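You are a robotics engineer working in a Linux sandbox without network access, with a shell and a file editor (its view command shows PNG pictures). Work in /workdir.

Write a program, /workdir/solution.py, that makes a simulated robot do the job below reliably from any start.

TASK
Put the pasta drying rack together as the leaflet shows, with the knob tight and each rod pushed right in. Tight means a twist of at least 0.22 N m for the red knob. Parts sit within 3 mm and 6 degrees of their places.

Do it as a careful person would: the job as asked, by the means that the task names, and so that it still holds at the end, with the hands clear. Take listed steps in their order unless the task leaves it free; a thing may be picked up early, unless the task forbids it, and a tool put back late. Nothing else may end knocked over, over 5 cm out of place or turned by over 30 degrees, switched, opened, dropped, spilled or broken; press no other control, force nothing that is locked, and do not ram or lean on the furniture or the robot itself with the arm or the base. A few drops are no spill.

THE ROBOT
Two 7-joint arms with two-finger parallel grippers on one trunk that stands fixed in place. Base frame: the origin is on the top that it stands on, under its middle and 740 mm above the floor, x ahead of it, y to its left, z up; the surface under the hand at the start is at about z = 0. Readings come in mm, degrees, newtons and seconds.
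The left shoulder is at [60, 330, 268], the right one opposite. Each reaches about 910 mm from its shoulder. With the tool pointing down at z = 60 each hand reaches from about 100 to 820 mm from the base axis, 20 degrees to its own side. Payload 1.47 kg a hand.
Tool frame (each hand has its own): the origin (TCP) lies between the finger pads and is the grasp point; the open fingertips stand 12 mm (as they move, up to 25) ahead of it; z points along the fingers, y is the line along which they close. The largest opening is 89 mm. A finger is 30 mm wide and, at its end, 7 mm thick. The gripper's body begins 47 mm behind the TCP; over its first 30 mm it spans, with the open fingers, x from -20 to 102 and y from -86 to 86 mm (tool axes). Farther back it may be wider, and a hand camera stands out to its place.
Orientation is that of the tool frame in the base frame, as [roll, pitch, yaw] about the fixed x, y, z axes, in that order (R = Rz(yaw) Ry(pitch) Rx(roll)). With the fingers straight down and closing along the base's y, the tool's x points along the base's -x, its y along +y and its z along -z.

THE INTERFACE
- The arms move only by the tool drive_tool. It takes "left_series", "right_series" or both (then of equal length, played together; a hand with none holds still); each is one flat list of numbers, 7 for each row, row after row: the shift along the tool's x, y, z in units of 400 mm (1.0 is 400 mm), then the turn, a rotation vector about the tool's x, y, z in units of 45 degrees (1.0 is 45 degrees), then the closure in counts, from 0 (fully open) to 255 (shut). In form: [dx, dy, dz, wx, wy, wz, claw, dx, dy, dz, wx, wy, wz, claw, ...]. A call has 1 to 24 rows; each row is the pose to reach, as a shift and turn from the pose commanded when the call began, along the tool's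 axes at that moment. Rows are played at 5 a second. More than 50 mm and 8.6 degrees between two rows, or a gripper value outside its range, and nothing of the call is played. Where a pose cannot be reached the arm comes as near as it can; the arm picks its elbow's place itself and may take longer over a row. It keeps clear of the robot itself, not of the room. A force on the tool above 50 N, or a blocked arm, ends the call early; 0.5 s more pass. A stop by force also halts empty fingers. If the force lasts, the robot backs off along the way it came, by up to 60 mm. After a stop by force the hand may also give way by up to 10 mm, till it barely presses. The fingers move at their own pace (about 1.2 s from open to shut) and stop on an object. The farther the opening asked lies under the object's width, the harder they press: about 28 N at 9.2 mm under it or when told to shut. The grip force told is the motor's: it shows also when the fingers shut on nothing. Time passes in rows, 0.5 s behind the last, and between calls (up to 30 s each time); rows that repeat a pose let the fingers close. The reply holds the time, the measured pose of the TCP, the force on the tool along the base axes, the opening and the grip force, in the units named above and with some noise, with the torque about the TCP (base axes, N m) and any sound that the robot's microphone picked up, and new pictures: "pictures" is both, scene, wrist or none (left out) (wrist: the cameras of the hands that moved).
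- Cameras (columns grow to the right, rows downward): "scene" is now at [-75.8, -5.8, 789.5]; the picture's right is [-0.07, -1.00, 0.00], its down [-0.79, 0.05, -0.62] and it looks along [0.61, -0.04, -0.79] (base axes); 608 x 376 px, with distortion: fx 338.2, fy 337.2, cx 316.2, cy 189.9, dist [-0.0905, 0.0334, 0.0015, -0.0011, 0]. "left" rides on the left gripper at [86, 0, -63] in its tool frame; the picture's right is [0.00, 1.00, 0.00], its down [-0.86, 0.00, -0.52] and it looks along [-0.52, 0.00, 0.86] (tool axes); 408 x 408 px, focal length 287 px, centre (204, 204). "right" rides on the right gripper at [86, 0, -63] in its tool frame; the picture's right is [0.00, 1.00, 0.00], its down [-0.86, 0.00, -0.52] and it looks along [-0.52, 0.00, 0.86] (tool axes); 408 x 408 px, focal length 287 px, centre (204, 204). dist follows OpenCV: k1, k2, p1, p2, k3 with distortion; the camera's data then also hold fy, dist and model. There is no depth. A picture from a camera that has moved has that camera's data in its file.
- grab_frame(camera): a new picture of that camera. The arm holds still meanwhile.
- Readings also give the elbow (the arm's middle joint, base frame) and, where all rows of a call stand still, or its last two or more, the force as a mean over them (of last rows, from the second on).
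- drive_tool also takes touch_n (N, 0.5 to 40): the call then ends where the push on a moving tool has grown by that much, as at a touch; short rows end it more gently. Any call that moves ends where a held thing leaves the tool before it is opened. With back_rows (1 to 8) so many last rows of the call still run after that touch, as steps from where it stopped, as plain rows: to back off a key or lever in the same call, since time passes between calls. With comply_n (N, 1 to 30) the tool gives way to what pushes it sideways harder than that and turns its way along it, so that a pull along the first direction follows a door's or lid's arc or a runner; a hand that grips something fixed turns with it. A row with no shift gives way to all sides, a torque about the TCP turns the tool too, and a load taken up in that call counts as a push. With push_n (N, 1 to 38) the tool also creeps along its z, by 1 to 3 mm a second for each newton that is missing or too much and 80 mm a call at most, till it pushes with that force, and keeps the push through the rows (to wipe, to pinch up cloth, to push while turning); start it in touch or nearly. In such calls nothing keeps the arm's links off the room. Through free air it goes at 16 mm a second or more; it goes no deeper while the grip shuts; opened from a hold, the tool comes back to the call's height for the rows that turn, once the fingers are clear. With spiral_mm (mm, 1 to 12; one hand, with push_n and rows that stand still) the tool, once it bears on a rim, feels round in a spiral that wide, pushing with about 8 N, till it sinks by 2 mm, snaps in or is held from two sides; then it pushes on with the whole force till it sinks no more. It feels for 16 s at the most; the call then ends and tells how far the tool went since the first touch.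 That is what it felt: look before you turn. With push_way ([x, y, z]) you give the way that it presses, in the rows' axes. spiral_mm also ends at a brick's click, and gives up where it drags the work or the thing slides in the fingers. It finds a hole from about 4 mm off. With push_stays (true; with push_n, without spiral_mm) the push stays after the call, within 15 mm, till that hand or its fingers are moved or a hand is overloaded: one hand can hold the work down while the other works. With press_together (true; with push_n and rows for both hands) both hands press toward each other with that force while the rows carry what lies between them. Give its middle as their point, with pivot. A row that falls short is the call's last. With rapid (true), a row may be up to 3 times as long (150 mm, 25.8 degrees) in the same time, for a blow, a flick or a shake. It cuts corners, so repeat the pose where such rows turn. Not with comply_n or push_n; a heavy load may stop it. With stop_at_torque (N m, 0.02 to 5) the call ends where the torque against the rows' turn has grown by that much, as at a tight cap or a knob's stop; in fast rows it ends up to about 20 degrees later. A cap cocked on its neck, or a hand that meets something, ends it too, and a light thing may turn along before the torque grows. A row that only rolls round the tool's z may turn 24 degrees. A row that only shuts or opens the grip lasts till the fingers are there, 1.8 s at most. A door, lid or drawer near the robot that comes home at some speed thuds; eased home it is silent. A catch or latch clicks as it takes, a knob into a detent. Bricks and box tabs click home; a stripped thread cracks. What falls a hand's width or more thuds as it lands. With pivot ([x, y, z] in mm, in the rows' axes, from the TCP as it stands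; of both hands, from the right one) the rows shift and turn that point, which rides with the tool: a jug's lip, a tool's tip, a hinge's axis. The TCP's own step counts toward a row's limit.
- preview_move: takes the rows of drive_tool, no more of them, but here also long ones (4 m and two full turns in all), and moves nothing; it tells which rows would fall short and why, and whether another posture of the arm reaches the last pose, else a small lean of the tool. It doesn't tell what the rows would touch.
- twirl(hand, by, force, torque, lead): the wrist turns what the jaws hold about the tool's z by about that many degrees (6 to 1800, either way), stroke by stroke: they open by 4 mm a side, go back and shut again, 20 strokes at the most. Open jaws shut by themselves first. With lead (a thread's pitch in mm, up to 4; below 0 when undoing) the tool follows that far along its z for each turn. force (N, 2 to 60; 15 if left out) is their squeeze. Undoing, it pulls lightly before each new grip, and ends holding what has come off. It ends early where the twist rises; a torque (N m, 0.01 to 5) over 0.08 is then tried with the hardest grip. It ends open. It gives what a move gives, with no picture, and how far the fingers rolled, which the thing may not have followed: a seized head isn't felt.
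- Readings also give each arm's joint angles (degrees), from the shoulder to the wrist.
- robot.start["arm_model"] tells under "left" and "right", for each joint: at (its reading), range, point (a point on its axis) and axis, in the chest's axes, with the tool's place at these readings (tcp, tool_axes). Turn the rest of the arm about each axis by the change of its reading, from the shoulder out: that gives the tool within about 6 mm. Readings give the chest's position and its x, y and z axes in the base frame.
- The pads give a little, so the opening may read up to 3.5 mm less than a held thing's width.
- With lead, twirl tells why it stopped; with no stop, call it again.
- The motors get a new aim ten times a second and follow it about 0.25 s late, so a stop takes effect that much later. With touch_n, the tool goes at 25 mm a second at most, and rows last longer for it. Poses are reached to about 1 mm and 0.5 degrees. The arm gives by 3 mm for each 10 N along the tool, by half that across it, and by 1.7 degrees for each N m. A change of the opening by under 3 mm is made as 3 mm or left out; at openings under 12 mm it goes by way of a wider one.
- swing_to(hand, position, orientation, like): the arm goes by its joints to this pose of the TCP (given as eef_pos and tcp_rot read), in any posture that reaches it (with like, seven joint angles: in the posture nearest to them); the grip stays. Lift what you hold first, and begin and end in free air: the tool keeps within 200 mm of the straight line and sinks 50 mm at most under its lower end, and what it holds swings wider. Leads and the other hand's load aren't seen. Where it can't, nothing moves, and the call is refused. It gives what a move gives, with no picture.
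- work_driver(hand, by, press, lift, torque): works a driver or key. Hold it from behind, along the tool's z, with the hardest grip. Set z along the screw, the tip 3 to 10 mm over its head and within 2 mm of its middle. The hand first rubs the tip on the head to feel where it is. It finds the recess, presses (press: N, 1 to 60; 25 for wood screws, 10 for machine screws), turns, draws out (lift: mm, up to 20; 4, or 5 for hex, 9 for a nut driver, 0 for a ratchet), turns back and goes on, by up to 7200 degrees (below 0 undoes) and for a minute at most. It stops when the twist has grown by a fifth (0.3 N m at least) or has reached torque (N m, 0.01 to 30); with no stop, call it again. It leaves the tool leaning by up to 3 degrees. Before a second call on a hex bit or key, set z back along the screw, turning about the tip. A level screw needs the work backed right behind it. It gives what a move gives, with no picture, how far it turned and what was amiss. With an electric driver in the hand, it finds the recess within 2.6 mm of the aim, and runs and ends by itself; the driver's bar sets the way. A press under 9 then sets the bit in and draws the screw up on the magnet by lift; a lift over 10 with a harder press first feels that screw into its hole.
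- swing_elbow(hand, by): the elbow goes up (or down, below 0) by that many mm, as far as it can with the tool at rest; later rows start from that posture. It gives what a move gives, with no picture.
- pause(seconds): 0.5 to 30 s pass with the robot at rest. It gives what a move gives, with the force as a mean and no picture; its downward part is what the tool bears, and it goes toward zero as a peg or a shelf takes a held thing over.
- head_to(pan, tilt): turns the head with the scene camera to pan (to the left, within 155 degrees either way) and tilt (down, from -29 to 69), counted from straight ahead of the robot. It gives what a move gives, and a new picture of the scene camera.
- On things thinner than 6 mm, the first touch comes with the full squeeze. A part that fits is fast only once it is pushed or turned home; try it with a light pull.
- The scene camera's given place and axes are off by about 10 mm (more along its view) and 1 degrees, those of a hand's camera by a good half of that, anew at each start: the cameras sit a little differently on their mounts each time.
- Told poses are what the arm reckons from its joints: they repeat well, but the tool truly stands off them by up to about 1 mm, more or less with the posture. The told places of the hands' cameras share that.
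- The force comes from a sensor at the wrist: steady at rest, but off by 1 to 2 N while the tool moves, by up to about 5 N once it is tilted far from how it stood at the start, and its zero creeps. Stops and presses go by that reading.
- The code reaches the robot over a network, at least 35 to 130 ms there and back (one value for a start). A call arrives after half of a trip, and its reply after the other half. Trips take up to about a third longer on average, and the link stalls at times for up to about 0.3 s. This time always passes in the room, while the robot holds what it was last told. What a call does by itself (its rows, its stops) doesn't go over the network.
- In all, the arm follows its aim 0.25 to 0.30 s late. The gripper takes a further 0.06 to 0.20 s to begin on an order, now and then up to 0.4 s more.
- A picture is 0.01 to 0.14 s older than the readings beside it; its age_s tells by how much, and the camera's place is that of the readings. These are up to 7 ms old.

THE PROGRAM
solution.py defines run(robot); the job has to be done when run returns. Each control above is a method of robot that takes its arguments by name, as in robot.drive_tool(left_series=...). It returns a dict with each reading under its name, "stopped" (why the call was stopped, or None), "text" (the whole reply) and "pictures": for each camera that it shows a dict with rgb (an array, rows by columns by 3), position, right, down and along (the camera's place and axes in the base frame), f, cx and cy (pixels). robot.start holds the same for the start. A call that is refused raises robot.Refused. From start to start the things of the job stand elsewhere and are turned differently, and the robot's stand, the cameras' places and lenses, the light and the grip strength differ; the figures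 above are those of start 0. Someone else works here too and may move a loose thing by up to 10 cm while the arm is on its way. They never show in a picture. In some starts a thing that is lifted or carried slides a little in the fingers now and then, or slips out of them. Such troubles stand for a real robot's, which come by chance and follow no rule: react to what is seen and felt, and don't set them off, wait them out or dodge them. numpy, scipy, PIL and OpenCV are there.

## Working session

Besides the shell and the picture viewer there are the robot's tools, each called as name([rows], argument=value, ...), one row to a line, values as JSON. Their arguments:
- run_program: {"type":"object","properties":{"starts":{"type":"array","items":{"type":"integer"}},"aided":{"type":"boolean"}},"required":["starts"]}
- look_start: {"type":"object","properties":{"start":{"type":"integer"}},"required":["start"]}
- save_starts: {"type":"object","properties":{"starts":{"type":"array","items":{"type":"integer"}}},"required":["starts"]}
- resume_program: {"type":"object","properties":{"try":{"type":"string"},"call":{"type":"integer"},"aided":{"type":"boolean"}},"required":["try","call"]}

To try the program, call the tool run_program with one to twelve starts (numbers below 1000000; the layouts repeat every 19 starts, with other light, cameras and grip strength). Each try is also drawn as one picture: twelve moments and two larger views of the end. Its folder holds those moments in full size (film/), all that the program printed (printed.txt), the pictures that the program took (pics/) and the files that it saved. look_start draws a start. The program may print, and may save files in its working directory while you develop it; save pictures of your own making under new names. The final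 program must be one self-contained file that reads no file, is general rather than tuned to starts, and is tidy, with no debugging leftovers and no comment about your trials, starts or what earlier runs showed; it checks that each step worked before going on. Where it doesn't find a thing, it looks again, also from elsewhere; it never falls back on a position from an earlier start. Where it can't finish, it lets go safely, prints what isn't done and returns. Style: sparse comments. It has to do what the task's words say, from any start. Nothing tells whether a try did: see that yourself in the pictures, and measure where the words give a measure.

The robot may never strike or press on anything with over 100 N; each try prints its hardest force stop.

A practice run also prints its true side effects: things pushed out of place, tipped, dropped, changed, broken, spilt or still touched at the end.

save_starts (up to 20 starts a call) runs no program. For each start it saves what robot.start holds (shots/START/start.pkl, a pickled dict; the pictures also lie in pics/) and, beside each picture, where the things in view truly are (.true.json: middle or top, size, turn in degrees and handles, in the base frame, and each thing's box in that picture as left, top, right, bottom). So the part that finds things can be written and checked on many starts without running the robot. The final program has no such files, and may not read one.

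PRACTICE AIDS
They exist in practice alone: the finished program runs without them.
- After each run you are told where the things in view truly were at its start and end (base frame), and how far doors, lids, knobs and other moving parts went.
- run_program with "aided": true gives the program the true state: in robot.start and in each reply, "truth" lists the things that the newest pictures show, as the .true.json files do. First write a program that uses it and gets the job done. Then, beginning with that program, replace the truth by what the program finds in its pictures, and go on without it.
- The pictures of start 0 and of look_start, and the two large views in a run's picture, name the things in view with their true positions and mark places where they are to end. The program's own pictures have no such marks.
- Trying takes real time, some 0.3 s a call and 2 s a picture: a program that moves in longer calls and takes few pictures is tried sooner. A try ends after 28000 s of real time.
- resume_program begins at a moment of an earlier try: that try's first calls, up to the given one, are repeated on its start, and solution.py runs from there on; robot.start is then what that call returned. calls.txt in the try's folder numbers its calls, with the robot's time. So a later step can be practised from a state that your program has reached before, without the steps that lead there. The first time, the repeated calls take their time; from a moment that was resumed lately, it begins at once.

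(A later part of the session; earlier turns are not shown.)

```bash
cd /workdir; cat src/a_geom.py src/b_shapes.py
```

```text
"""Assembles the pasta drying rack: feet, post, hubs, collar, washer, knob, then eight rods."""
from collections import namedtuple

import cv2
import numpy as np
from scipy.sparse import csr_matrix
from scipy.spatial import cKDTree
from scipy.spatial.transform import Rotation

EX, EY, EZ = np.eye(3)
HANDS = ('left', 'right')


class Failed(Exception):
    """A step could not be done."""


class Lost(Exception):
    """A part has left the fingers, or isn't where it was."""


# ---------------------------------------------------------------- poses (4 x 4, mm and degrees)

def unit(v):
    return np.asarray(v, float) / np.linalg.norm(v)


def shift(x=0.0, y=0.0, z=0.0):
    T = np.eye(4)
    T[:3, 3] = x, y, z
    return T


def turn(axis, angle):
    T = np.eye(4)
    T[:3, :3] = cv2.Rodrigues(np.radians(angle) * np.asarray(axis, float))[0]
    return T


def pose(R, p):
    T = np.eye(4)
    T[:3, :3], T[:3, 3] = R, p
    return T


def inv(T):
    return pose(T[:3, :3].T, -T[:3, :3].T @ T[:3, 3])


def apply(T, points):
    return np.asarray(points, float) @ T[:3, :3].T + T[:3, 3]


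def rotvec(R):
    return Rotation.from_matrix(R[:3, :3]).as_rotvec(degrees=True)


def nudge(T, d):
    """T shifted by d[:3] and turned about its own origin by d[3:], in the outer axes."""
    return pose(turn(d[3:], 1)[:3, :3] @ T[:3, :3], T[:3, 3] + d[:3])


def gap(A, B):
    """The nudge that takes B to A."""
    return np.r_[A[:3, 3] - B[:3, 3], rotvec(A[:3, :3] @ B[:3, :3].T)]


def apart(A, B):
    d = gap(A, B)
    return np.linalg.norm(d[:3]), np.linalg.norm(d[3:])


def between(A, B, s):
    return nudge(A, s * gap(B, A))


def heading(v):
    return np.degrees(np.arctan2(v[1], v[0]))


def lean(T):
    return np.degrees(np.arccos(np.clip(T[2, 2], -1, 1)))


def wrap(angle, period=360):
    return (angle + period / 2) % period - period / 2


def upright(x, y, z, yaw=0.0):
    return shift(x, y, z) @ turn(EZ, yaw)


# ---------------------------------------------------------------- the parts' shapes

TRAY_Z, TRAY_HALF = 10.0, (165.0, 175.0)
FOOT_H, POST_SEAT, POST_SHOULDER, SHAFT_TOP, STUD_TOP = 24.0, 23.0, 160.0, 251.3, 267.5
HUB_R, HUB_H, BORE_Z, BORE_DEPTH, COLLAR_H, WASHER_H, ROD_HALF = 36.0, 38.0, 13.7, 22.0, 16.0, 2.5, 75.0
FIRST_BORE = {'pale hub': 0, 'dark hub': 45}
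ROD_ROW = 38.0 * (np.arange(8) - 3.5)
KNOB_HEAD = [(10.5, 9.5), (16, 15.5), (17, 25), (13.5, 30), (6, 32)]


class Shape:
    """Edges to look for, convex solids that hide things, and surface points to keep clear of."""

    def __init__(self):
        self.edges, self.drums, self.rounds, self.solids, self.skin = [], [], [], [], []

    def line(self, a, b, weight=1.0, spacing=4.0):
        a, b = np.array(a, float), np.array(b, float)
        n = max(3, round(np.linalg.norm(b - a) / spacing))
        along = ((np.arange(n) + 1) / (n + 1))[:, None]
        self.edges.append((a + along * (b - a), np.tile(unit(b - a), (n, 1)), np.full(n, weight)))

    def loop(self, corners, weight=1.0, spacing=4.0):
        for a, b in zip(np.roll(corners, 1, 0), corners):
            self.line(a, b, weight, spacing)

    def square(self, half, z, weight=1.0):
        self.loop([(half, half, z), (-half, half, z), (-half, -half, z), (half, -half, z)], weight, 2.4)

    def ring(self, radius, T, weight=1.0, n=32):
        out = circle(n)
        self.edges.append((apply(T, out * radius), np.cross(EZ, out) @ T[:3, :3].T, np.full(n, weight)))

    def prism(self, outline, y0, y1, spacing=5.0):
        """A convex outline in x and z, drawn out along y."""
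        outline = np.array(outline, float)
        sides = np.roll(outline, -1, 0) - outline
        normals = np.c_[sides[:, 1], -sides[:, 0]] / np.linalg.norm(sides, axis=1)[:, None]
        normals *= np.sign(((outline - outline.mean(0)) * normals).sum(1))[:, None]
        faces = np.c_[normals[:, 0], np.zeros(len(sides)), normals[:, 1], (normals * outline).sum(1)]
        self.solids.append(np.r_[faces, [[0, 1, 0, y1], [0, -1, 0, -y0]]])
        for corner, side in zip(outline, sides):
            for x, z in np.linspace(corner, corner + side, int(np.linalg.norm(side) / spacing) + 1, False):
                self.skin += [(x, y, z) for y in np.linspace(y0, y1, int((y1 - y0) / spacing) + 2)]

    def box(self, xs, ys, zs):
        self.prism([(xs[0], zs[0]), (xs[1], zs[0]), (xs[1], zs[1]), (xs[0], zs[1])], *ys)

    def drum(self, radius, z0, z1, weight=1.0, top=None):
        """A cylinder, or a cone if its top radius differs."""
        top = radius if top is None else top
        slope = (top - radius) / (z1 - z0)
        faces = np.c_[circle(16)[:, :2], np.full(16, -slope), np.full(16, 0.985 * radius - slope * z0)]
        self.solids.append(np.r_[faces / np.hypot(1, slope), [[0, 0, 1, z1], [0, 0, -1, -z0]]])
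        for r, z in np.linspace((radius, z0), (top, z1), int((z1 - z0) / 6) + 2):
            self.skin += list(circle(int(r) + 3) * r + z * EZ)
        for r in np.arange(top - 6, 0, -6):
            self.skin += list(circle(int(r) + 3) * r + z1 * EZ)
        if weight:
            self.drums.append((radius, z0, z1, weight))

    def rounded(self, profile, n):
        """A smooth convex body of revolution: only its outline shows."""
        self.rounds.append((np.concatenate([circle(40) * r + z * EZ for r, z in profile]), n))
        for (r0, z0), (r1, z1) in zip(profile, profile[1:]):
            self.drum(r0, z0, z1, 0, r1)

    def samples(self, eye):
        """Points, directions, weights and edge numbers of all edges, as seen from the eye."""
        edges = list(self.edges)
        for radius, z0, z1, weight in self.drums:
            reach = np.hypot(*eye[:2])
            if reach > radius:
                z = np.linspace(z0, z1, max(3, round((z1 - z0) / 4)) + 2)[1:-1]
                for sign in (1, -1):
                    a = np.arctan2(eye[1], eye[0]) + sign * np.arccos(radius / reach)
                    points = np.c_[np.tile([radius * np.cos(a), radius * np.sin(a)], (len(z), 1)), z]
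                    edges.append((points, np.tile(EZ, (len(z), 1)), np.full(len(z), weight)))
        edges += [outline(points, eye, n) for points, n in self.rounds]
        number = np.concatenate([np.full(len(e[2]), k) for k, e in enumerate(edges)])
        return (*(np.concatenate(column) for column in zip(*edges)), number)

    def hides(self, points, eye, shrink=0.35):
        hidden = np.zeros(len(points), bool)
        for faces in self.solids:
            a = points @ faces[:, :3].T - faces[:, 3] + shrink
            b = faces[:, :3] @ eye - faces[:, 3] + shrink
            cross = a / (a - b + 1e-12)
            enter = np.where(a > 0, np.where(b > 0, 2, cross), 0).max(1)
            hidden |= enter < np.where((a <= 0) & (b > 0), cross, 1).min(1)
        return hidden

    def done(self):
        self.skin = np.array(self.skin)
        self.middle = (self.skin.min(0) + self.skin.max(0)) / 2
        self.radius = np.linalg.norm(self.skin - self.middle, axis=1).max()
        return self


def circle(n):
    a = np.arange(n) * 2 * np.pi / n
    return np.c_[np.cos(a), np.sin(a), np.zeros(n)]


def outline(points, eye, n):
    """Evenly spread samples of a convex body's outline."""
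    rays = points - eye
    rays /= np.linalg.norm(rays, axis=1)[:, None]
    flat = rays @ np.linalg.svd(rays.mean(0)[None])[2].T
    flat = flat[:, 1:] / np.abs(flat[:, :1])
    hull = cv2.convexHull(1e3 * flat.astype(np.float32), returnPoints=False)[:, 0]
    hull = np.r_[hull, hull[0]]
    length = np.r_[0, np.cumsum(np.minimum(np.linalg.norm(np.diff(flat[hull], axis=0), axis=1), 0.4))]
    at = (np.arange(n) + 0.5) * length[-1] / n
    k = np.searchsorted(length, at) - 1
    a, b = points[hull[k]], points[hull[k + 1]]
    share = ((at - length[k]) / (length[k + 1] - length[k]))[:, None]
    return a + share * (b - a), (b - a) / np.linalg.norm(b - a, axis=1)[:, None], np.ones(n)


def foot_shape(notch_up):
    s = Shape()
    notch = [(23, 24), (23, 12), (-23, 12), (-23, 24)] if notch_up else []
    arch = [] if notch_up else [(-23, 0), (-23, 12), (23, 12), (23, 0)]
    side = [(-110, 0), *arch, (110, 0), (110, 14), (85, 24), *notch, (-85, 24), (-110, 14)]
    for (x0, z0), (x1, z1) in zip(np.roll(side, 1, 0), side):
        for y in (-22, 22):
            s.line((x0, y, z0), (x1, y, z1), 0.3 if z0 == z1 == 0 else 1.0, 6)
        s.line((x1, -22, z1), (x1, 22, z1), 0.3 if z1 == 0 or abs(x1) == 85 else 1.0, 5)
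    s.square(8.22, 12 if notch_up else 24)
    for k in (1, -1):
        s.prism([(23 * k, 0), (110 * k, 0), (110 * k, 14), (85 * k, 24), (23 * k, 24)], -22, 22)
    s.box((-25, 25), (-22, 22), (0, 12) if notch_up else (12, 24))
    return s.done()


def post_shape():
    s = Shape()
    for z0, z1, end in ((0, POST_SEAT, 0), (POST_SHOULDER, SHAFT_TOP, SHAFT_TOP)):
        for x, y in ((1, 1), (-1, 1), (-1, -1), (1, -1)):
            s.line((7.6 * x, 7.6 * y, z0), (7.6 * x, 7.6 * y, z1))
        s.square(7.6, end)
    s.box((-7.6, 7.6), (-7.6, 7.6), (0, SHAFT_TOP))
    s.ring(16, shift(z=POST_SEAT))
    s.ring(16, shift(z=POST_SHOULDER))
    s.drum(16, POST_SEAT, POST_SEAT + 9)
    s.drum(16, POST_SEAT + 8, POST_SEAT + 18, 0, 13)
    s.drum(13.1, POST_SEAT + 17, POST_SHOULDER - 17)
    s.drum(13, POST_SHOULDER - 18, POST_SHOULDER - 8, 0, 16)
    s.drum(16, POST_SHOULDER - 9, POST_SHOULDER)
    s.drum(3.5, SHAFT_TOP - 1, STUD_TOP - 1)
    s.ring(2.6, shift(z=STUD_TOP), 0.5, 12)
    return s.done()


def hub_shape(first_bore):
    s = Shape()
    s.ring(HUB_R, shift(), 0.4, 48)
    s.ring(HUB_R, shift(z=25.9), 1.0, 48)
    s.ring(17, shift(z=25.9), 0.3)
    s.ring(17, shift(z=HUB_H))
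    s.square(8.15, HUB_H)
    s.drum(HUB_R, 0, 25.9)
    s.drum(17, 25, HUB_H)
    for k in range(4):
        s.ring(5.15, turn(EZ, first_bore + 90 * k) @ shift(HUB_R - 0.2, 0, BORE_Z) @ turn(EY, 90), 1.0, 16)
    return s.done()


def collar_shape():
    s = Shape()
    s.ring(16.9, shift(), 0.5)
    s.ring(16.9, shift(z=COLLAR_H))
    s.square(8.3, COLLAR_H)
    s.square(8.3, 0)
    s.drum(16.9, 0, COLLAR_H)
    return s.done()


def washer_shape():
    s = Shape()
    for z in (0, WASHER_H):
        s.ring(17, shift(z=z), 1.0 if z else 0.5, 40)
        s.ring(4.1, shift(z=z), 1.0, 16)
    s.drum(17, 0, WASHER_H, 0)
    return s.done()


def knob_shape():
    s = Shape()
    s.ring(11.2, shift(), 1.0, 24)
    s.drum(11, 0, 7)
    s.drum(10, 6, 11, 0)
    s.rounded(KNOB_HEAD, 48)
    return s.done()


def rod_shape():
    s = Shape()
    s.rounded([(3.5, -ROD_HALF), (5, 2.5 - ROD_HALF), (5, ROD_HALF - 2.5), (3.5, ROD_HALF)], 80)
    return s.done()


def row_shape():
    """The eight rods side by side on their two rails."""
    s = Shape()
    for y in ROD_ROW:
        s.loop([(-ROD_HALF, y - 5, 27), (ROD_HALF, y - 5, 27), (ROD_HALF, y + 5, 27), (-ROD_HALF, y + 5, 27)], 1.0, 12)
    for x in (-46, -38, 38, 46):
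        for y in ROD_ROW[1:]:
            s.line((x, y - 30, 22), (x, y - 8, 22), 1.0, 12)
    s.box((-46, 46), (ROD_ROW[0], ROD_ROW[-1]), (TRAY_Z, 11))
    return s.done()


def tray_shape():
    s = Shape()
    x, y = TRAY_HALF
    for k in (1, -1):
        s.line((k * x, 12 - y, TRAY_Z), (k * x, y - 12, TRAY_Z), 1.0, 12)
        s.line((12 - x, k * y, TRAY_Z), (x - 12, k * y, TRAY_Z), 1.0, 12)
    s.prism([(-x, 0), (x, 0), (x, TRAY_Z), (-x, TRAY_Z)], -y, y, 8)
    return s.done()


def props_shape(places, half_width, half_length, height):
    """Blocks on a tray, at these places along x, that carry a part."""
    s = Shape()
    for x in places:
        s.box((x - half_width, x + half_width), (-half_length, half_length), (TRAY_Z, height))
    return s.done()


def leaflet_shape():
    s = Shape()
    s.loop([(0, 215, 1), (0, -215, 1), (-155, -215, 255), (-155, 215, 255)], 1.0, 16)
    s.loop([(0, 215, 2), (-195, 215, 2), (-195, -215, 2), (0, -215, 2)], 1.0, 16)
    s.prism([(0, 0), (-155, 255), (-158, 253), (-4, 0)], -215, 215, 10)
    s.prism([(0, 0), (0, 2), (-195, 2), (-195, 0)], -215, 215, 30)
    return s.done()


def finger_tip(width):
    """How far the fingertips stand ahead of the TCP at this opening."""
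    return float(np.interp(width, [0, 19, 37, 54, 72, 89], [24.6, 25.2, 24.7, 22.5, 18.6, 12.7]))


def finger_shape(width):
    s = Shape()
    tip = finger_tip(width)
    for half, inner, outer, back, front in ((16, 0, 7.5, 50, -0.3), (13, 4, 14.5, 50, 13), (16, 0, 24, 90, 44)):
        for k in (1, -1):
            ys = sorted([k * (width / 2 + inner), k * (width / 2 + outer)])
            s.prism([(-half, tip - back), (half, tip - back), (half, tip - front), (-half, tip - front)], *ys, 50)
    return s.done()


class Body:
    """A thing: T is its pose in the base frame, or in the tool frame of the hand that holds it.

    Once mounted, it sits about at `seat` in the frame of its `base`."""

    def __init__(self, name, shape, T=None):
        self.name, self.shape, self.T = name, shape, T
        self.hand = self.base = self.seat = None

    def at(self, tools):
        return self.T if self.hand is None else tools[self.hand] @ self.T
```

```bash
cd /workdir; cat src/c_vision.py
```

```text
# ---------------------------------------------------------------- seeing

class Sight:
    """A camera's pose and lens, and where the robot stands in its way."""

    def __init__(self, lens, camera, hand, tools, screens, balls):
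        self.camera, self.hand, self.tools, self.screens, self.balls = camera, hand, tools, screens, balls
        self.focal = np.array([lens['f'], lens.get('fy', lens['f'])])
        self.centre = np.array([lens['cx'], lens['cy']]) - 0.5
        self.dist = np.array(lens.get('dist', np.zeros(5)), float)
        self.size = np.array(np.shape(lens['rgb'])[1::-1])

    def project(self, points, camera=None):
        """Pixels of the points, and which of them fall inside the picture."""
        q = apply(inv(self.camera if camera is None else camera), points)
        xy = q[..., :2] / np.maximum(q[..., 2:], 1)
        r2 = (xy ** 2).sum(-1, keepdims=True)
        if self.dist.any():
            k1, k2, p1, p2, _ = self.dist
            skew = 2 * xy.prod(-1, keepdims=True) * [p1, p2] + (r2 + 2 * xy ** 2) * [p2, p1]
            xy = xy * (1 + k1 * r2 + k2 * r2 ** 2) + skew
        uv = self.centre + self.focal * xy
        return uv, (q[..., 2] > 20) & (r2[..., 0] < 2.5) & (uv > 3).all(-1) & (uv < self.size - 4).all(-1)

    def hidden(self, points, bodies, eye):
        hidden = np.zeros(len(points), bool)
        rays = points - eye
        length = np.linalg.norm(rays, axis=1)
        rays = rays / length[:, None]

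        def crossed(centre, radius):
            along = np.clip(rays @ (centre - eye), 0, length)
            return np.linalg.norm(eye + along[:, None] * rays - centre, axis=1) < radius

        for shape, T in self.screens + [(b.shape, b.at(self.tools)) for b in bodies]:
            near = ~hidden & crossed(apply(T, shape.middle), shape.radius)
            if near.any():
                hidden[near] = shape.hides(apply(inv(T), points[near]), apply(inv(T), eye))
        for ball in self.balls:
            if self.project(ball[:3])[1] or np.linalg.norm(ball[:3] - eye) < 8 * ball[3]:
                hidden |= crossed(ball[:3], ball[3])
        return hidden

    def edges(self, body, scenery, camera=None):
        """The body's edge samples that can be seen and told apart: points, directions, weights, numbers."""
        camera = self.camera if camera is None else camera
        T = body.at(self.tools)
        points, ways, weights, numbers = body.shape.samples(apply(inv(T), camera[:3, 3]))
        points, ways = apply(T, points), ways @ T[:3, :3].T
        uv, keep = self.project(points, camera)
        tangents = self.project(points + ways, camera)[0] - uv
        scale = np.linalg.norm(tangents, axis=1)
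        keep &= scale > 0.2 * np.median(scale)
        keep[keep] = ~self.hidden(points[keep], [body] + [b for b in scenery if b is not body], camera[:3, 3])
        k = np.flatnonzero(keep)
        t = tangents[k] / scale[k, None]
        offsets = uv[k][:, None] - uv[k]
        across = np.abs(offsets[..., 0] * t[:, 1, None] - offsets[..., 1] * t[:, 0, None])
        twin = (across < 2.2) & (np.abs(offsets).max(2) < 5) & (np.abs(t @ t.T) > 0.9) & (numbers[k][:, None] != numbers[k])
        return points[k], ways[k], weights[k] * np.where(twin.any(1), 0.15, 1), numbers[k]

    def sharpness(self, body, scenery, spot):
        """How well the body's edges round the spot would fix its place (an information matrix)."""
        points, ways, weights, numbers = self.edges(body, scenery)
        rays = points - self.camera[:3, 3]
        slopes = np.cross(rays, ways)
        slopes *= (self.focal[0] / np.linalg.norm(slopes, axis=1) / np.linalg.norm(rays, axis=1))[:, None]
        weights = weights * np.exp(-((points - spot) ** 2).sum(1) / 70 ** 2) / (0.4 + 0.04 * np.bincount(numbers)[numbers])
        return slopes.T @ (slopes * weights[:, None])


class View(Sight):
    """A picture, with its edges in light and in hue."""

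    def __init__(self, picture, *where):
        super().__init__(picture, *where)
        self.rgb = np.asarray(picture['rgb'])
        image = cv2.GaussianBlur(self.rgb.astype(np.float32), (0, 0), 0.65)
        grey = image.mean(2)
        hue = cv2.GaussianBlur((image - grey[..., None]) / (grey[..., None] + 12), (0, 0), 0.5)
        self.light = cv2.GaussianBlur(grey, (0, 0), 1.5) + 30
        self.gx, self.gy = (np.dstack([1.7 * cv2.Scharr(grey, -1, *d), 3 * self.light[..., None] * cv2.Scharr(hue, -1, *d)]) / 32
                            for d in ((1, 0), (0, 1)))
        grain = np.dstack([(self.gx ** 2 - self.gy ** 2).sum(2), 2 * (self.gx * self.gy).sum(2)])
        grain = cv2.GaussianBlur(grain, (0, 0), 0.6)
        # Edge direction as a doubled angle; the length nears 1 on any clear edge.
        self.grain = grain / (np.linalg.norm(grain, axis=2) + (0.06 * self.light) ** 2)[:, :, None]

    def nearest_edges(self, uv, tangents, reach):
        """For each sample: how far along its normal the picture's edge lies, and how clear that is."""
        normals = tangents[:, ::-1] * [-1, 1]
        steps = np.arange(-reach - 0.5, reach + 0.6, 0.5)
        gx = gy = 0
        for aside in (-1.2, 0, 1.2):
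            at = ((uv + aside * tangents)[:, None] + steps[:, None] * normals[:, None]).astype(np.float32)
            gx = gx + cv2.remap(self.gx, at, None, cv2.INTER_CUBIC) / 3
            gy = gy + cv2.remap(self.gy, at, None, cv2.INTER_CUBIC) / 3
        across = np.linalg.norm(gx * normals[:, 0, None, None] + gy * normals[:, 1, None, None], axis=2)
        along = np.linalg.norm(gx * tangents[:, 0, None, None] + gy * tangents[:, 1, None, None], axis=2)
        light = cv2.remap(self.light, uv[:, None].astype(np.float32), None, cv2.INTER_LINEAR)
        contrast = (np.maximum(across - along, 0) / np.maximum(light, 30))[:, 1:-1]
        peak = (across[:, 1:-1] >= across[:, :-2]) & (across[:, 1:-1] > across[:, 2:])
        clear = peak * contrast ** 2 / (contrast ** 2 + 0.03 ** 2)
        best = (clear * contrast ** 0.3 * np.exp(-(steps[1:-1] / reach) ** 2)).argmax(1)
        rows = np.arange(len(best))
        a, b, c = (across[rows, best + k] for k in range(3))
        fine = np.clip(0.25 * (a - c) / np.minimum(a - 2 * b + c, -1e-6), -0.5, 0.5)
        return steps[best + 1] + fine, clear[rows, best]

    def match(self, body, scenery, reach, camera=None):
        """Pixel offsets of the body's edges, their clarity and weights, and their slopes against a shift of the point."""
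        camera = self.camera if camera is None else camera
        points, ways, weights, numbers = self.edges(body, scenery, camera)
        if len(points) < 4:
            return None
        uv = self.project(points, camera)[0]
        tangents = self.project(points + 0.1 * ways, camera)[0] - uv
        tangents /= np.linalg.norm(tangents, axis=1)[:, None]
        offsets, clear = self.nearest_edges(uv, tangents, reach)
        normals = tangents[:, ::-1] * [-1, 1]
        slopes = np.column_stack([((self.project(points + 0.1 * e, camera)[0] - uv) * normals).sum(1) / 0.1 for e in np.eye(3)])
        return points, offsets, clear, weights, numbers, slopes

    def tint(self, body, scenery):
        """Redness, yellowness and lightness (against its surroundings) of the body's lit side, if most of it shows."""
        T = body.at(self.tools)
        points = apply(T, body.shape.skin[::len(body.shape.skin) // 300 + 1])
        uv, keep = self.project(points)
        keep[keep] = ~self.hidden(points[keep], [b for b in scenery if b is not body], self.camera[:3, 3])
        if keep.mean() < 0.5:
            return None
        inner = np.zeros(self.rgb.shape[:2], np.uint8)
        cv2.fillConvexPoly(inner, cv2.convexHull(np.round(uv[keep]).astype(np.int32)), 1)
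        around = cv2.dilate(inner, np.ones((21, 21))) > cv2.dilate(inner, np.ones((5, 5)))
        pixels = self.rgb[cv2.erode(inner, np.ones((3, 3))) > 0] + 1.0
        if len(pixels) < 12:
            return None
        r, g, b = np.log(np.median(pixels[pixels.sum(1) >= np.median(pixels.sum(1))], 0))
        return np.array([r - g, g - b, r - np.log(np.percentile(self.rgb[around, 0], 75) + 1.0)])


def hinge_of(body, T):
    """The frame that a body's doubt is given in: the tool's, its own if mounted, else upright at its middle."""
    return np.eye(4) if body.hand else T if body.base else shift(*apply(T, body.shape.middle))


def swung(T, d, hinge):
    return hinge @ nudge(np.eye(4), d) @ inv(hinge) @ T


def twist_rows(slopes, arms, R):
    """Slopes against a shift and a turn, both given in the axes R."""
    return np.c_[slopes @ R, np.radians(np.cross(arms, slopes)) @ R]


def support(views, body, scenery, cameras=None):
    """The share of the body's visible edges that the pictures show, and how much edge is visible."""
    found = total = 0.0
    for k, view in enumerate(views):
        seen = view.match(body, scenery, 2, None if cameras is None else cameras[k])
        if seen:
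            _, offsets, clear, weights, _, _ = seen
            found += (weights * clear * np.exp(-offsets ** 2)).sum()
            total += weights.sum()
    return found / (total + 4), total


def fit(views, doubts, scenery, slacks=None, reaches=(4, 3, 2, 2), priors=None, mounts=None, starts=None):
    """Moves the bodies in doubts (body: six deviations) till their edges lie on the pictures' edges.

    A mounted body moves with its base, which comes before it. A slack (mm, degrees) lets a view's
    camera stand off its told pose. With mounts (hand: camera in the tool frame) those are
    corrected too. Returns each body's support."""
    bodies, given = list(doubts), priors or {}
    bases = [bodies.index(b.base) if b.base in doubts else None for b in bodies]
    slacks = [(0.3, 0.06)] * len(views) if slacks is None else slacks
    spread = np.concatenate([doubts[b] for b in bodies] + [np.repeat(s, 3) for s in slacks] + [np.repeat((8, 1), 3)] * 2)
    state, priors, hinges = np.zeros((len(spread) // 6, 6)), [], []
    for k, (body, base) in enumerate(zip(bodies, bases)):
        priors.append(given.get(body, body.T) if base is None else priors[base] @ body.seat)
        hinges.append(hinge_of(body, priors[k]))
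        own = body.T if base is None else priors[base] @ inv(body.base.T) @ body.T
        state[k] = gap(inv(hinges[k]) @ own @ inv(priors[k]) @ hinges[k], np.eye(4))
    for j, camera in enumerate(starts or []):
        state[len(bodies) + j] = gap(camera, views[j].camera)

    def cameras():
        return [nudge(v.camera if mounts is None else v.tools[v.hand] @ nudge(mounts[v.hand], state[HANDS.index(v.hand) - 2]),
                      state[len(bodies) + j]) for j, v in enumerate(views)]

    for reach in reaches:
        rows, offsets, weights, groups = [], [], [], []
        for j, (view, camera) in enumerate(zip(views, cameras())):
            for k, body in enumerate(bodies):
                seen = view.match(body, scenery, reach, camera)
                if seen is None:
                    continue
                points, offset, clear, weight, numbers, slopes = seen
                J = np.zeros((len(points),) + state.shape)
                while k is not None:
                    hinge = view.tools[body.hand] if body.hand else hinges[k]
                    J[:, k] = twist_rows(slopes, points - apply(hinge, state[k, :3]), hinge[:3, :3])
                    k = bases[k]
                J[:, len(bodies) + j] = -twist_rows(slopes, points - camera[:3, 3], np.eye(3))
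                if mounts is not None:
                    J[:, HANDS.index(view.hand) - 2] = -twist_rows(slopes, points - camera[:3, 3], view.tools[view.hand][:3, :3])
                rows.append(J.reshape(len(points), -1))
                offsets.append(offset)
                weights.append(clear * weight)
                groups.append(numbers + 1000 * len(groups))
        if not rows:
            break
        J, offsets, weights = np.concatenate(rows), np.concatenate(offsets), np.concatenate(weights)
        groups = np.unique(np.concatenate(groups), return_inverse=True)[1]
        member = csr_matrix((np.ones(len(groups)), (groups, np.arange(len(groups)))))
        step, scale = np.zeros(state.size), reach / 4
        for _ in range(4):
            w = weights / (1 + ((offsets - J @ step) / scale) ** 2) ** 1.5 / scale ** 2
            # Each edge as a whole may seem shifted by a fraction of a pixel.
            shared, shared_offset = member @ (J * w[:, None]), member @ (w * offsets)
            share = 1 / (member @ w + 1 / 0.2 ** 2)
            H = J.T @ (J * w[:, None]) - shared.T @ (shared * share[:, None]) + np.diag(spread ** -2.0)
            step = np.linalg.solve(H, J.T @ (w * offsets) - shared.T @ (share * shared_offset) - state.ravel() / spread ** 2)
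        state += step.reshape(-1, 6)
        for k, (body, base) in enumerate(zip(bodies, bases)):
            body.T = swung(priors[k], state[k], hinges[k])
            if base is not None:
                body.T = body.base.T @ inv(priors[base]) @ body.T
    found = {body: support(views, body, scenery, cameras())[0] for body in bodies}
    if mounts is not None:
        for k, hand in enumerate(HANDS):
            mounts[hand] = nudge(mounts[hand], state[k - 2])
        for view in views:
            view.camera = view.tools[view.hand] @ mounts[view.hand]
    return found


def hunt(views, body, doubt, scenery, tries=3000, keep=4):
    """Poses within the doubt whose edges run roughly along edges in the pictures, best first."""
    rng = np.random.default_rng(1)
    hinge, doubt = hinge_of(body, body.T), np.asarray(doubt, float)
    outlines = []
    for view in views:
        points, ways, weights, _ = view.edges(body, scenery)
        k = rng.permutation(len(points))[:110]
        outer = view.tools[body.hand] if body.hand else hinge
        if len(k) > 3:
            outlines.append((view, inv(outer) @ view.camera, apply(inv(outer), points[k]), ways[k] @ outer[:3, :3], weights[k]))
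    if not outlines:
        return [body.T]

    def rate(moves, blur):
        R = Rotation.from_rotvec(moves[:, 3:], degrees=True).as_matrix().transpose(0, 2, 1)
        total = -0.01 * ((moves / doubt) ** 2).sum(1) * sum(o[4].sum() for o in outlines) / 6
        for view, camera, points, ways, weights in outlines:
            moved = points @ R + moves[:, None, :3]
            uv = view.project(moved, camera)[0]
            t = view.project(moved + ways @ R, camera)[0] - uv
            grain = cv2.remap(cv2.GaussianBlur(view.grain, (0, 0), blur), uv.astype(np.float32), None, cv2.INTER_LINEAR)
            agree = (grain[..., 0] * (t[..., 1] ** 2 - t[..., 0] ** 2) - 2 * grain[..., 1] * t.prod(-1)) / ((t ** 2).sum(-1) + 1e-9)
            total += np.maximum(agree, -0.1) @ weights
        return total

    def distinct(moves, scores, n):
        lever = np.r_[np.ones(3), np.full(3, np.radians(body.shape.radius) / 2)]
        chosen = []
        for k in np.argsort(-scores)[:400]:
            if len(chosen) < n and all(np.linalg.norm((moves[k] - m) * lever) > 2.5 for m in chosen):
                chosen.append(moves[k])
        return np.array(chosen)

    moves = rng.uniform(-1.8, 1.8, (tries, 6)) * doubt
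    moves[0] = 0
    moves = distinct(moves, rate(moves, 2.5), 24)
    for blur, shrink in ((2.0, 0.35), (1.3, 0.18), (0.8, 0.08)):
        cloud = moves[:, None] + rng.normal(size=(len(moves), 50, 6)) * doubt * shrink * (np.arange(50) > 0)[:, None]
        scores = rate(cloud.reshape(-1, 6), blur).reshape(len(moves), -1)
        moves, scores = cloud[np.arange(len(moves)), scores.argmax(1)], scores.max(1)
    return [swung(body.T, d, hinge) for d in distinct(moves, scores, keep)]


def locate(views, body, doubt, scenery, slacks=None, tries=3000):
    """Searches the body's doubt and leaves it at the best fitting pose. Returns the support."""
    prior, results = body.T, []
    for start in [prior] + hunt(views, body, doubt, scenery, tries):
        body.T = start
        score = fit(views, {body: doubt}, scenery, slacks, (3, 2, 2), {body: prior})[body]
        results.append((score, body.T))
    score, body.T = max(results, key=lambda r: r[0])
    return score


class Ground:
    """The views' edges laid flat on a grid at any height over table and trays, to search for shapes."""

    def __init__(self, views, area, cell, scenery=(), trays=()):
        self.cell, self.levels = cell, {}
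        spans = [np.arange(low, high, cell) for low, high in zip(np.min(area, 0)[:2], np.max(area, 0)[:2])]
        self.points = np.dstack([*np.meshgrid(*spans, indexing='ij'), np.zeros((len(spans[0]), len(spans[1])))])
        self.points[..., 2] = floor_at(self.points, trays)
        coarse = self.points[::4, ::4] + 20 * EZ
        self.views = []
        for view in views:
            free = view.project(coarse)[1]
            free[free] = ~view.hidden(coarse[free], scenery, view.camera[:3, 3])
            free = cv2.resize(cv2.erode(free.astype(np.uint8), np.ones((3, 3))), self.points.shape[1::-1])
            if free.sum() > 50:
                i, j = np.nonzero(free)
                window = np.s_[i.min():i.max() + 2, j.min():j.max() + 2]
                self.views.append((view, window, free[window]))

    def level(self, z):
        if z not in self.levels:
            total, count = np.zeros(self.points.shape[:2] + (2,)), np.full(self.points.shape[:2], 1e-9)
            for view, window, free in self.views:
                uv, inside = view.project(self.points[window] + z * EZ)
                grain = cv2.remap(view.grain, uv.astype(np.float32), None, cv2.INTER_LINEAR)
                angle = np.arctan2(grain[..., 1], grain[..., 0]) / 2
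                normal = np.dstack([np.cos(angle), np.sin(angle)])
                dx, dy = np.gradient(view.project(self.points[window] * [1, 1, 0] + z * EZ)[0], axis=(0, 1))
                angle = 2 * np.arctan2((normal * dy).sum(2), (normal * dx).sum(2))
                weight = inside * free * np.abs(dx[..., 0] * dy[..., 1] - dx[..., 1] * dy[..., 0])
                total[window] += np.dstack([np.cos(angle), np.sin(angle)]) * (weight * np.linalg.norm(grain, axis=2))[..., None]
                count[window] += weight
            self.levels[z] = cv2.GaussianBlur((total / count[..., None]).astype(np.float32), (0, 0), 0.8)
        return self.levels[z]

    def scan(self, shape, rest, period, keep):
        """The best places for the shape lying as in rest, turned about the vertical: (score, pose)."""
        eye = apply(inv(rest), [0, 0, 3000])
        points, ways, weights, numbers = shape.samples(eye)
        seen = ~shape.hides(points, eye)
        points, ways = apply(rest, points), ways @ rest[:3, :3].T
        seen &= (weights > 0.55) & (np.abs(ways[:, 2]) < 0.6)
        points, ways, numbers = points[seen], ways[seen], numbers[seen]
        weights = np.bincount(numbers)[numbers] ** -0.3
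        heights = np.round(points[:, 2] / 5) * 5
        pad = int(np.linalg.norm(points[:, :2], axis=1).max() / self.cell) + 2
        m, n = self.points.shape[:2]
        best, best_yaw = np.full((m, n), -1.0, np.float32), np.zeros((m, n))
        layers = {z: np.pad(self.level(z), ((pad, pad), (pad, pad), (0, 0))).transpose(2, 0, 1).copy() for z in set(heights)}
        for yaw in np.linspace(0, period, max(1, int(np.radians(period) * pad / 1.6)), False):
            cells = np.round(apply(turn(EZ, yaw), points)[:, :2] / self.cell).astype(int) + pad
            angle = 2 * (np.arctan2(ways[:, 1], ways[:, 0]) + np.radians(yaw + 90))
            score = np.zeros((m, n), np.float32)
            for (i, j), z, a, w in zip(cells, heights, angle, weights / weights.sum()):
                for layer, factor in zip(layers[z], (np.cos(a), np.sin(a))):
                    cv2.scaleAdd(layer[i:i + m, j:j + n], w * factor, score, score)
            best_yaw[score > best] = yaw
            best = np.maximum(best, score)
        i, j = np.nonzero(best >= cv2.dilate(best, np.ones((9, 9))))
        order = np.argsort(-best[i, j])[:keep]
        return [(best[a, b], upright(*self.points[a, b], best_yaw[a, b]) @ rest) for a, b in zip(i[order], j[order])]


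def floor_at(points, trays):
    """The height of the table or tray under these points."""
    z = np.zeros(np.shape(points)[:-1])
    for tray in trays:
        z = np.where((np.abs(apply(inv(tray.T), points)[..., :2]) < TRAY_HALF).all(-1), TRAY_Z, z)
    return z
```

```bash
cd /workdir; cat src/d_chain.py src/e_arm.py
```

```text
# ---------------------------------------------------------------- arm kinematics

def capsules(rows, spacing):
    """Balls (link, x, y, z, radius) strung along capsules."""
    balls = []
    for link, a, b, r in rows:
        n = int(np.ceil(np.linalg.norm(np.subtract(b, a)) / spacing)) + 1
        balls += [(link, *p, r) for p in np.linspace(a, b, n)]
    return np.array(balls)


# The right arm's links with all joints at zero, from the shoulder; the left arm mirrors them.
LINK_BALLS = capsules([
    (1, (0, 72, 0), (0, 72, 100), 52), (1, (0, 40, 120), (0, 0, 135), 52), (1, (0, 0, 165), (0, 0, 200), 52),
    (2, (15, 0, 230), (52, 0, 293), 52), (3, (52, -70, 293), (-10, -70, 350), 48),
    (3, (-20, -35, 375), (-25, 0, 400), 48), (3, (-25, 0, 435), (-25, 0, 510), 46),
    (4, (-25, -30, 550), (-25, -50, 635), 38), (5, (-25, 0, 635), (-101, 0, 635), 44),
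    (5, (-101, 0, 665), (-101, 0, 725), 42)], 35)


class Chain:
    """One arm's kinematics, for many postures at a time."""

    def __init__(self, start, hand):
        model = start['arm_model'][hand]
        undo, axes, points = np.eye(4), [], []
        for axis, point, at in zip(model['axis'], model['point'], model['at']):
            axes.append(undo[:3, :3] @ unit(axis))
            points.append(apply(undo, point))
            undo = shift(*points[-1]) @ turn(axes[-1], -at) @ shift(*-points[-1]) @ undo
        self.axes, self.points = np.array(axes), np.array(points) - points[0]
        self.tool = shift(*-points[0]) @ undo @ pose(np.array(model['tool_axes']).T, model['tcp'])
        self.shoulder = np.array(start['chest position']) + points[0]
        self.low, self.high = np.array(model['range']).T
        self.side = 1 if hand == 'left' else -1
        self.balls = LINK_BALLS * [1, 1, -self.side, 1, 1]
        self.cross = np.array([np.cross(np.eye(3), a) for a in self.axes])

    def links(self, q):
        a = np.radians(np.atleast_2d(q))[:, :, None, None]
        steps = np.tile(np.eye(4), (len(a), 7, 1, 1))
        R = np.eye(3) + np.sin(a) * self.cross + (1 - np.cos(a)) * (self.cross @ self.cross)
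        steps[:, :, :3, :3] = R
        steps[:, :, :3, 3] = self.points - np.einsum('nkij,kj->nki', R, self.points)
        steps[:, 0, :3, 3] += self.shoulder
        for k in range(1, 7):
            steps[:, k] = steps[:, k - 1] @ steps[:, k]
        return steps

    def tcp(self, q):
        return self.links(q)[:, 6] @ self.tool

    def solve(self, goals, seeds, rounds=30, rolling=False):
        """Postures near the seeds that reach the goals, and which of them do; rolling lets joints pass their stops."""
        q = np.array(np.atleast_2d(seeds), float)
        goals = np.broadcast_to(goals, (len(q), 4, 4))
        for _ in range(rounds):
            L = self.links(q)
            T = L[:, 6] @ self.tool
            spin = Rotation.from_matrix(goals[:, :3, :3] @ T[:, :3, :3].transpose(0, 2, 1)).as_rotvec()
            miss = np.c_[(goals[:, :3, 3] - T[:, :3, 3]) / 300, spin]
            size = np.linalg.norm(miss, axis=1)
            if size.max() < 2e-4:
                break
            axes = np.einsum('nkij,kj->nki', L[:, :, :3, :3], self.axes)
            points = np.einsum('nkij,kj->nki', L[:, :, :3, :3], self.points) + L[:, :, :3, 3]
            J = np.concatenate([np.cross(axes, T[:, None, :3, 3] - points) / 300, axes], 2)
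            H = J.transpose(0, 2, 1) @ J + (1e-4 + 0.05 * size ** 2)[:, None, None] * np.eye(6)
            step = (J @ np.linalg.solve(H, miss[:, :, None]))[:, :, 0]
            q += np.degrees(step)
            if rolling:
                q[:, ::2] = wrap(q[:, ::2])
            else:
                q = np.clip(q, self.low, self.high)
        return q, size < 1e-3

    def slack(self, q):
        return np.minimum(q - self.low, self.high - q).min(1)

    def strain(self, q):
        """Grows near the joints' stops, with a straight elbow or wrist, and with a twisted arm."""
        straight = (np.maximum(55 - q[:, 3], 0) / 20) ** 2 + (np.maximum(25 - np.abs(q[:, 5]), 0) / 15) ** 2
        return 8 / self.slack(q) + straight + (q[:, 2] / 110) ** 2 + (q[:, 4] / 130) ** 2 + (np.maximum(np.abs(q[:, 1]) - 55, 0) / 25) ** 2


# ---------------------------------------------------------------- the arms

OPEN = 88.8
HAND_CAMERA = shift(86.2, 0, -63.5) @ turn(EY, -31.2) @ turn(EZ, 90)
HAND_LENS = {'f': 287.0, 'cx': 204, 'cy': 204, 'rgb': np.empty((408, 408, 0))}


def gripper_balls(width, closing_to=None):
    """Balls (x, y, z, radius) in the tool frame. The fingertips advance as they close."""
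    tip, balls = finger_tip(width if closing_to is None else closing_to), []
    for k in (1, -1):
        balls += [(x, k * (width / 2 + 3.5), tip - z, 4.5) for x in (-11, -4, 4, 11) for z in (4.5, 12)]
        balls += [(x, k * (width / 2 + 7), tip - z, 8) for x in (-7.5, 7.5) for z in (21, 33)]
        balls += [(0, k * (width / 2 + 14), tip - 52, 17)]
    balls += [(0, k * (width / 2 + 20), -68, 22) for k in (1, -1)] + [(0, y, -69, 22) for y in (-18, 0, 18)]
    return np.array(balls + [(0, -14, -108, 42), (0, 14, -108, 42), (0, 0, -145, 42), (86, 0, -74, 24), (64, 0, -104, 18)])


class Arm:
    def __init__(self, cell, hand):
        self.cell, self.hand = cell, hand
        self.chain = Chain(cell.state, hand)
        self.claw, self.trail = 0, []

    def read(self, name):
        return np.array(self.cell.state[f'{self.hand}_{name}'], float)

    @property
    def T(self):
        return pose(Rotation.from_euler('xyz', self.read('tcp_rot'), degrees=True).as_matrix(), self.read('eef_pos'))

    @property
    def q(self):
        return self.read('joint angles')

    @property
    def width(self):
        return float(self.read('width'))

    @property
    def force(self):
        return self.read('contact_force')

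    @property
    def other(self):
        return self.cell.arms[HANDS[self.hand == 'left']]

    @property
    def load(self):
        return next((b for b in self.cell.bodies if b.hand == self.hand), None)

    # -------- room to move

    def balls(self, q, tool=None):
        """Centres (posture, ball, xyz) and radii of the arm and of the balls that its tool carries."""
        L = self.chain.links(q)
        links = L[:, self.chain.balls[:, 0].astype(int)]
        arm = np.einsum('nkij,kj->nki', links[..., :3, :3], self.chain.balls[:, 1:4]) + links[..., :3, 3]
        tool = gripper_balls(self.width) if tool is None else tool
        T = L[:, 6] @ self.chain.tool
        hand = tool[:, :3] @ T[:, :3, :3].transpose(0, 2, 1) + T[:, None, :3, 3]
        return np.concatenate([arm, hand], 1), np.r_[self.chain.balls[:, 4], tool[:, 3]]

    def laden(self):
        """The balls of the gripper and of what it holds."""
        tool = gripper_balls(self.width)
        if self.load is None:
            return tool
        points = apply(self.load.T, self.load.shape.skin)
        points = points[np.unique(np.round(points / 9), axis=0, return_index=True)[1]]
        return np.r_[tool, np.c_[points, np.full(len(points), 2.0)]]

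    def room(self, tool=None, skip=(), other=None, floor=0.0):
        """A function that gives each posture's least distance from the things, the table and the other arm.

        The other arm counts in the postures `other`; by default, as it stands."""
        tools, tool = self.cell.tools, self.laden() if tool is None else tool
        things = [b for b in self.cell.bodies if b.hand != self.hand and b not in skip and not (b.hand and other is not None)]
        tree = cKDTree(np.concatenate([apply(b.at(tools), b.shape.skin) for b in things] + [FIXTURES]))
        far = np.array([[0, 0, 1e4, 0]])
        for q in [self.other.q] if other is None else other:
            centres, radii = self.other.balls(q, None if self.other.load in skip else self.other.laden())
            far = np.r_[far, np.c_[centres[0], radii]]

        def clearance(q):
            centres, radii = self.balls(q, tool)
            radii[:len(self.chain.balls)] += 10
            free = np.minimum(tree.query(centres, distance_upper_bound=120)[0], centres[..., 2] - floor) - radii
            square = (centres ** 2).sum(2)[..., None] - 2 * centres @ far[:, :3].T + (far[:, :3] ** 2).sum(1)
            robot = (np.sqrt(np.maximum(square, 0)) - far[:, 3]).min(2) - radii
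            return np.minimum(np.minimum(free, robot - 12).min(1), 50)
        return clearance

    def seeds(self, T):
        chain = self.chain
        aim = -chain.side * heading(T[:3, 3] - 200 * T[:3, 2] - chain.shoulder)
        shapes = [(0, 15, 0), (70, -25, -60), (120, -45, -95), (-25, 35, 30), (25, 30, -35)]
        return np.array([self.q] + [(aim + a, b, c, 105, 0, 70, 0) for a, b, c in shapes])

    def postures(self, routes, costs, clearance, margin=8.0, travel=1.0):
        """For routes (lists of tool poses) the postures that follow them: (cost, route number, postures), best first."""
        routes = np.array(routes)
        q = np.concatenate([self.seeds(route[0]) for route in routes])
        number = np.repeat(np.arange(len(routes)), len(q) // len(routes))
        q = self.chain.solve(routes[number, 0], q, 14, True)[0]
        track, free = np.zeros((len(q), 0, 7)), np.full(len(q), 50.0)
        for k in range(routes.shape[1]):
            q, good = self.chain.solve(routes[number, k], q, 14)
            good &= self.chain.slack(q) > 7
            if good.any():
                free[good] = np.minimum(free[good], clearance(q[good]))
            good &= free > margin
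            track = np.concatenate([track, q[:, None]], 1)[good]
            q, number, free = q[good], number[good], free[good]
            if not good.any():
                return []
        strain = self.chain.strain(track.reshape(-1, 7)).reshape(len(q), -1).max(1)
        cost = np.asarray(costs, float)[number] + strain + 6 / (free - margin + 3)
        wrist = routes[number, 0] @ [0, 0, -200, 1]
        cost += np.maximum(80 - self.chain.side * wrist[:, 1], 0) / 60
        cost += travel * np.linalg.norm((track[:, 0] - self.q) * JOINT_WEIGHT, axis=1) / 150
        return [(cost[k], number[k], track[k]) for k in np.argsort(cost)]

    def path(self, goal, clearance, effort):
        """Postures that lead to the goal by straight swings of the joints, or None. Grows a tree from each end."""
        ends = np.array([self.q, goal])
        end_room = clearance(ends)

        def advance(a, b):
            centres = self.balls(np.linspace(a, b, 5))[0]
            q = np.linspace(a, b, int(np.linalg.norm(np.diff(centres, axis=0), axis=2).sum(0).max() / 10) + 3)
            away = np.linalg.norm((q[:, None] - ends) * JOINT_WEIGHT, axis=2)
            need = np.minimum((end_room - 1.5 + 0.5 * away).min(1), 22)
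            for k in range(0, len(q), 16):
                blocked = clearance(q[k:k + 16]) < need[k:k + 16]
                if blocked.any():
                    return q[max(k + blocked.argmax() - 3, 0)]
            return b

        rng, hints = np.random.default_rng(effort), [goal]
        for back, up in ((0, 80), (0, 160), (100, 40), (80, 240)):
            for q, T in zip(ends, self.chain.tcp(ends)):
                raised, good = self.chain.solve(shift(*(back * unit((self.chain.shoulder - T[:3, 3]) * [1, 1, 0]) + up * EZ)) @ T, q)
                hints += list(raised[good])
        hints += self.trail[:-9:-1]
        trees = [[[ends[0]]], [[ends[1]]]]
        for n in range(effort):
            tips = np.array([way[-1] for tree in trees for way in tree])
            target = hints[n // 2] if n < 2 * len(hints) else tips[rng.integers(len(tips))] + rng.normal(size=7) * rng.uniform(5, 40)
            target = np.clip(target, self.chain.low + 5, self.chain.high - 5)
            for tree in trees[::(-1) ** n]:
                way = min(tree, key=lambda w: np.linalg.norm((w[-1] - target) * JOINT_WEIGHT))
                target = advance(way[-1], target)
                tree.append(way + [target])
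            if np.array_equal(trees[0][-1][-1], trees[1][-1][-1]):
                way, short = trees[0][-1] + trees[1][-1][::-1], []
                while len(way) > 1:
                    way = way[next(k for k in range(len(way) - 1, 0, -1) if k == 1 or np.array_equal(advance(way[0], way[k]), way[k])):]
                    short.append(way[0])
                return short
        return None

    # -------- moving

    def check_hold(self):
        part = self.load
        if part and abs(self.width - part.held_width + 1.5) > 4:
            part.T, part.hand = part.at(self.cell.tools), None
            raise Lost(part)

    def act(self, name, **arguments):
        """Makes a move. Returns why it stopped short, if it did."""
        stopped = self.cell.call(name, **arguments)['stopped']
        self.check_hold()
        return stopped

    def swing(self, goal):
        """One straight swing of the joints, halved where the tool would stray too far for a single call."""
        places = self.chain.tcp(np.linspace(self.q, goal, 9))[:, :3, 3]
        stray = np.linalg.norm(places - np.linspace(places[0], places[-1], 9), axis=1).max()
        if stray > 130 or places[:, 2].min() < min(places[0, 2], places[-1, 2]) - 30:
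            self.swing((self.q + goal) / 2)
            return self.swing(goal)
        self.trail.append(self.q)
        T = self.chain.tcp(goal)[0]
        angles = Rotation.from_matrix(T[:3, :3]).as_euler('xyz', degrees=True)
        stopped = self.act('swing_to', hand=self.hand, position=T[:3, 3].tolist(), orientation=angles.tolist(), like=goal.tolist())
        if stopped:
            raise Failed(f'the {self.hand} arm was stopped: {stopped}')

    def back_off(self):
        """Draws the tool straight out of a narrow place, by the way that leaves it most room."""
        clearance, T = self.room(floor=TRAY_Z), self.T
        now = clearance(self.q[None])[0]
        if now > 22:
            return
        ways = [unit(EZ * up - T[:3, 2] * back) * length for length in (40, 80, 120) for up, back in ((1, 0), (1, 1), (0, 1))]
        q, good = self.chain.solve(np.array([shift(*(s * way)) @ T for way in ways for s in np.linspace(0.1, 1, 10)]), np.tile(self.q, (90, 1)))
        free = np.where(good, clearance(q), -99).reshape(len(ways), -1)
        worth = np.minimum(free[:, -1], 26) + 4 * np.minimum(free.min(1) - now + 1, 0) - np.linalg.norm(ways, axis=1) / 100
        if worth.max() > now:
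            self.drive(shift(*ways[worth.argmax()]) @ T, 15)

    def follow(self, options):
        """Swings to the start of the best option that there is a way to. Returns that option."""
        if options:
            self.back_off()
        for option, effort in [(option, 70) for option in options[:4]] + [(option, 700) for option in options[:9:4]]:
            way = self.path(option[2][0], self.room(floor=TRAY_Z), effort)
            if way is not None:
                try:
                    for q in way:
                        self.swing(q)
                    return option
                except self.cell.robot.Refused:
                    continue
        raise Failed(f'the {self.hand} arm finds no way')

    def go(self, poses, costs, margin=20.0, other=None):
        """Swings to the best of these tool poses."""
        return self.follow(self.postures([[T] for T in poses], costs, self.room(other=other), margin))

    def park(self):
        places = [self.chain.shoulder + (x, self.chain.side * y, z) for x, y, z in ((340, 90, 130), (380, 0, 200), (300, 170, 100))]
        if min(np.linalg.norm(self.T[:3, 3] - p) for p in places) > 20:
            poses = [from_above(*p, yaw) for p in places for yaw in range(0, 360, 45)]
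            self.go(poses, np.arange(len(poses)) // 8)

    def make_room(self, options, tool=None):
        """Parks the other arm if it stands near the best option's postures."""
        if options and self.room(tool, self.cell.bodies, floor=-100)(options[0][2]).min() < 30:
            self.other.park()

    def row(self, goal):
        d = gap(inv(self.T) @ goal, np.eye(4))
        return np.r_[d[:3] / 400, d[3:] / 45]

    def play(self, rows, **options):
        series = [float(v) for row in rows for v in (*row, self.claw)]
        return self.act('drive_tool', **{f'{self.hand}_series': series}, **options)

    def drive(self, goal, step=25.0, turn_step=7.0, **options):
        """Moves the tool straight to the goal."""
        for _ in range(12):
            distance, angle = apart(goal, self.T)
            n = int(max(distance / step, angle / turn_step)) + 1
            stopped = self.play(np.linspace(0, self.row(goal), n + 1)[1:25], **options)
            if stopped or n <= 24:
                return stopped
        return 'it does not get there'

    def slide(self, way, step=25.0, **options):
        return self.drive(shift(*way) @ self.T, step, **options)

    def settle(self, goal, back, point=(0, 0, 0), within=0.3):
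        """Brings a point of the tool exactly to its place at the goal.

        The arm ignores steps under a millimetre, so each try comes in afresh from the side `back`."""
        if apart(goal, self.T)[0] > 15 or apart(goal, self.T)[1] > 4:
            self.drive(goal, 12, 4)
        for _ in range(5):
            miss = apply(goal, point) - apply(self.T, point)
            if np.linalg.norm(np.cross(miss, back)) < within and abs(miss @ back) < 1 and apart(goal, self.T)[1] < 0.6:
                break
            self.play([self.row(shift(*3 * back) @ goal), self.row(goal)])

    def open_to(self, width):
        self.claw = int(round(np.clip(255 * (1 - width / OPEN), 0, 255)))
        self.play(np.zeros((2, 6)))

    def let_go(self, way=None):
        """Opens the fingers a little and draws them away, by default straight back."""
        part = self.load
        if part:
            part.T, part.hand = part.at(self.cell.tools), None
        self.open_to(self.width + 14)
        self.slide(-50 * self.T[:3, 2] if way is None else way, 10, touch_n=8)


JOINT_WEIGHT = np.array([1.0, 1.3, 0.8, 1.0, 0.6, 0.6, 0.35])
# In plan: the head's mast, and a fence before the wall and the sideboard at the table's right end.
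FENCE = [(x, y) for x in (-60, 0, 60) for y in (-50, 50)] + [
    p for ends in (((-300, -430), (-30, -430)), ((-30, -430), (-30, -690)), ((-30, -690), (420, -690))) for p in np.linspace(*ends, 14)]
FIXTURES = np.array([(x, y, z) for x, y in FENCE for z in range(0, 900, 30)], float)


class Cell:
    """The robot, its last readings and what is known of the things."""

    def __init__(self, robot):
        self.robot, self.state, self.bodies = robot, dict(robot.start), []
        self.arms = {hand: Arm(self, hand) for hand in HANDS}
        self.mounts = {hand: HAND_CAMERA for hand in HANDS}

    def call(self, name, **arguments):
        reply = getattr(self.robot, name)(**arguments)
        self.state.update(reply)
        return reply

    @property
    def tools(self):
        return {hand: arm.T for hand, arm in self.arms.items()}

    def screens(self, hand, tools, links=True):
        """What of the robot may hide things from this hand's camera: fingers, and balls for the rest."""
        balls = []
        for arm in self.arms.values():
            if arm.hand != hand:
                gripper = gripper_balls(arm.width)
                centres, radii = arm.balls(arm.q, gripper[:0])
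                balls += list(np.c_[centres[0], radii]) * links
                balls += [ball for ball in np.c_[apply(tools[arm.hand], gripper[:, :3]), gripper[:, 3]] if ball[3] > 17.5]
        return [(finger_shape(arm.width), tools[arm.hand]) for arm in self.arms.values()], balls

    def view(self, picture, hand=None):
        if hand:
            camera = self.tools[hand] @ self.mounts[hand]
        else:
            axes = Rotation.from_matrix(np.column_stack([picture[k] for k in ('right', 'down', 'along')]))
            camera = pose(axes.as_matrix(), picture['position'])
        return View(picture, camera, hand, self.tools, *self.screens(hand, self.tools))

    def look(self, camera):
        picture = self.call('grab_frame', camera=camera)['pictures'][camera]
        return self.view(picture, camera if camera in HANDS else None)


def gaze(target, distance, azimuth, tilt, roll=0.0):
    """The tool pose whose camera looks at the target, heading along azimuth and tilted up from straight down."""
    camera = shift(*target) @ turn(EZ, azimuth) @ turn(EY, 180 - tilt) @ turn(EZ, 90 + roll) @ shift(z=-distance)
    return camera @ inv(HAND_CAMERA)


def from_above(x, y, z, yaw):
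    """The tool pointing down, its camera looking towards the heading yaw."""
    return upright(x, y, z, yaw) @ turn(EY, 180)
```

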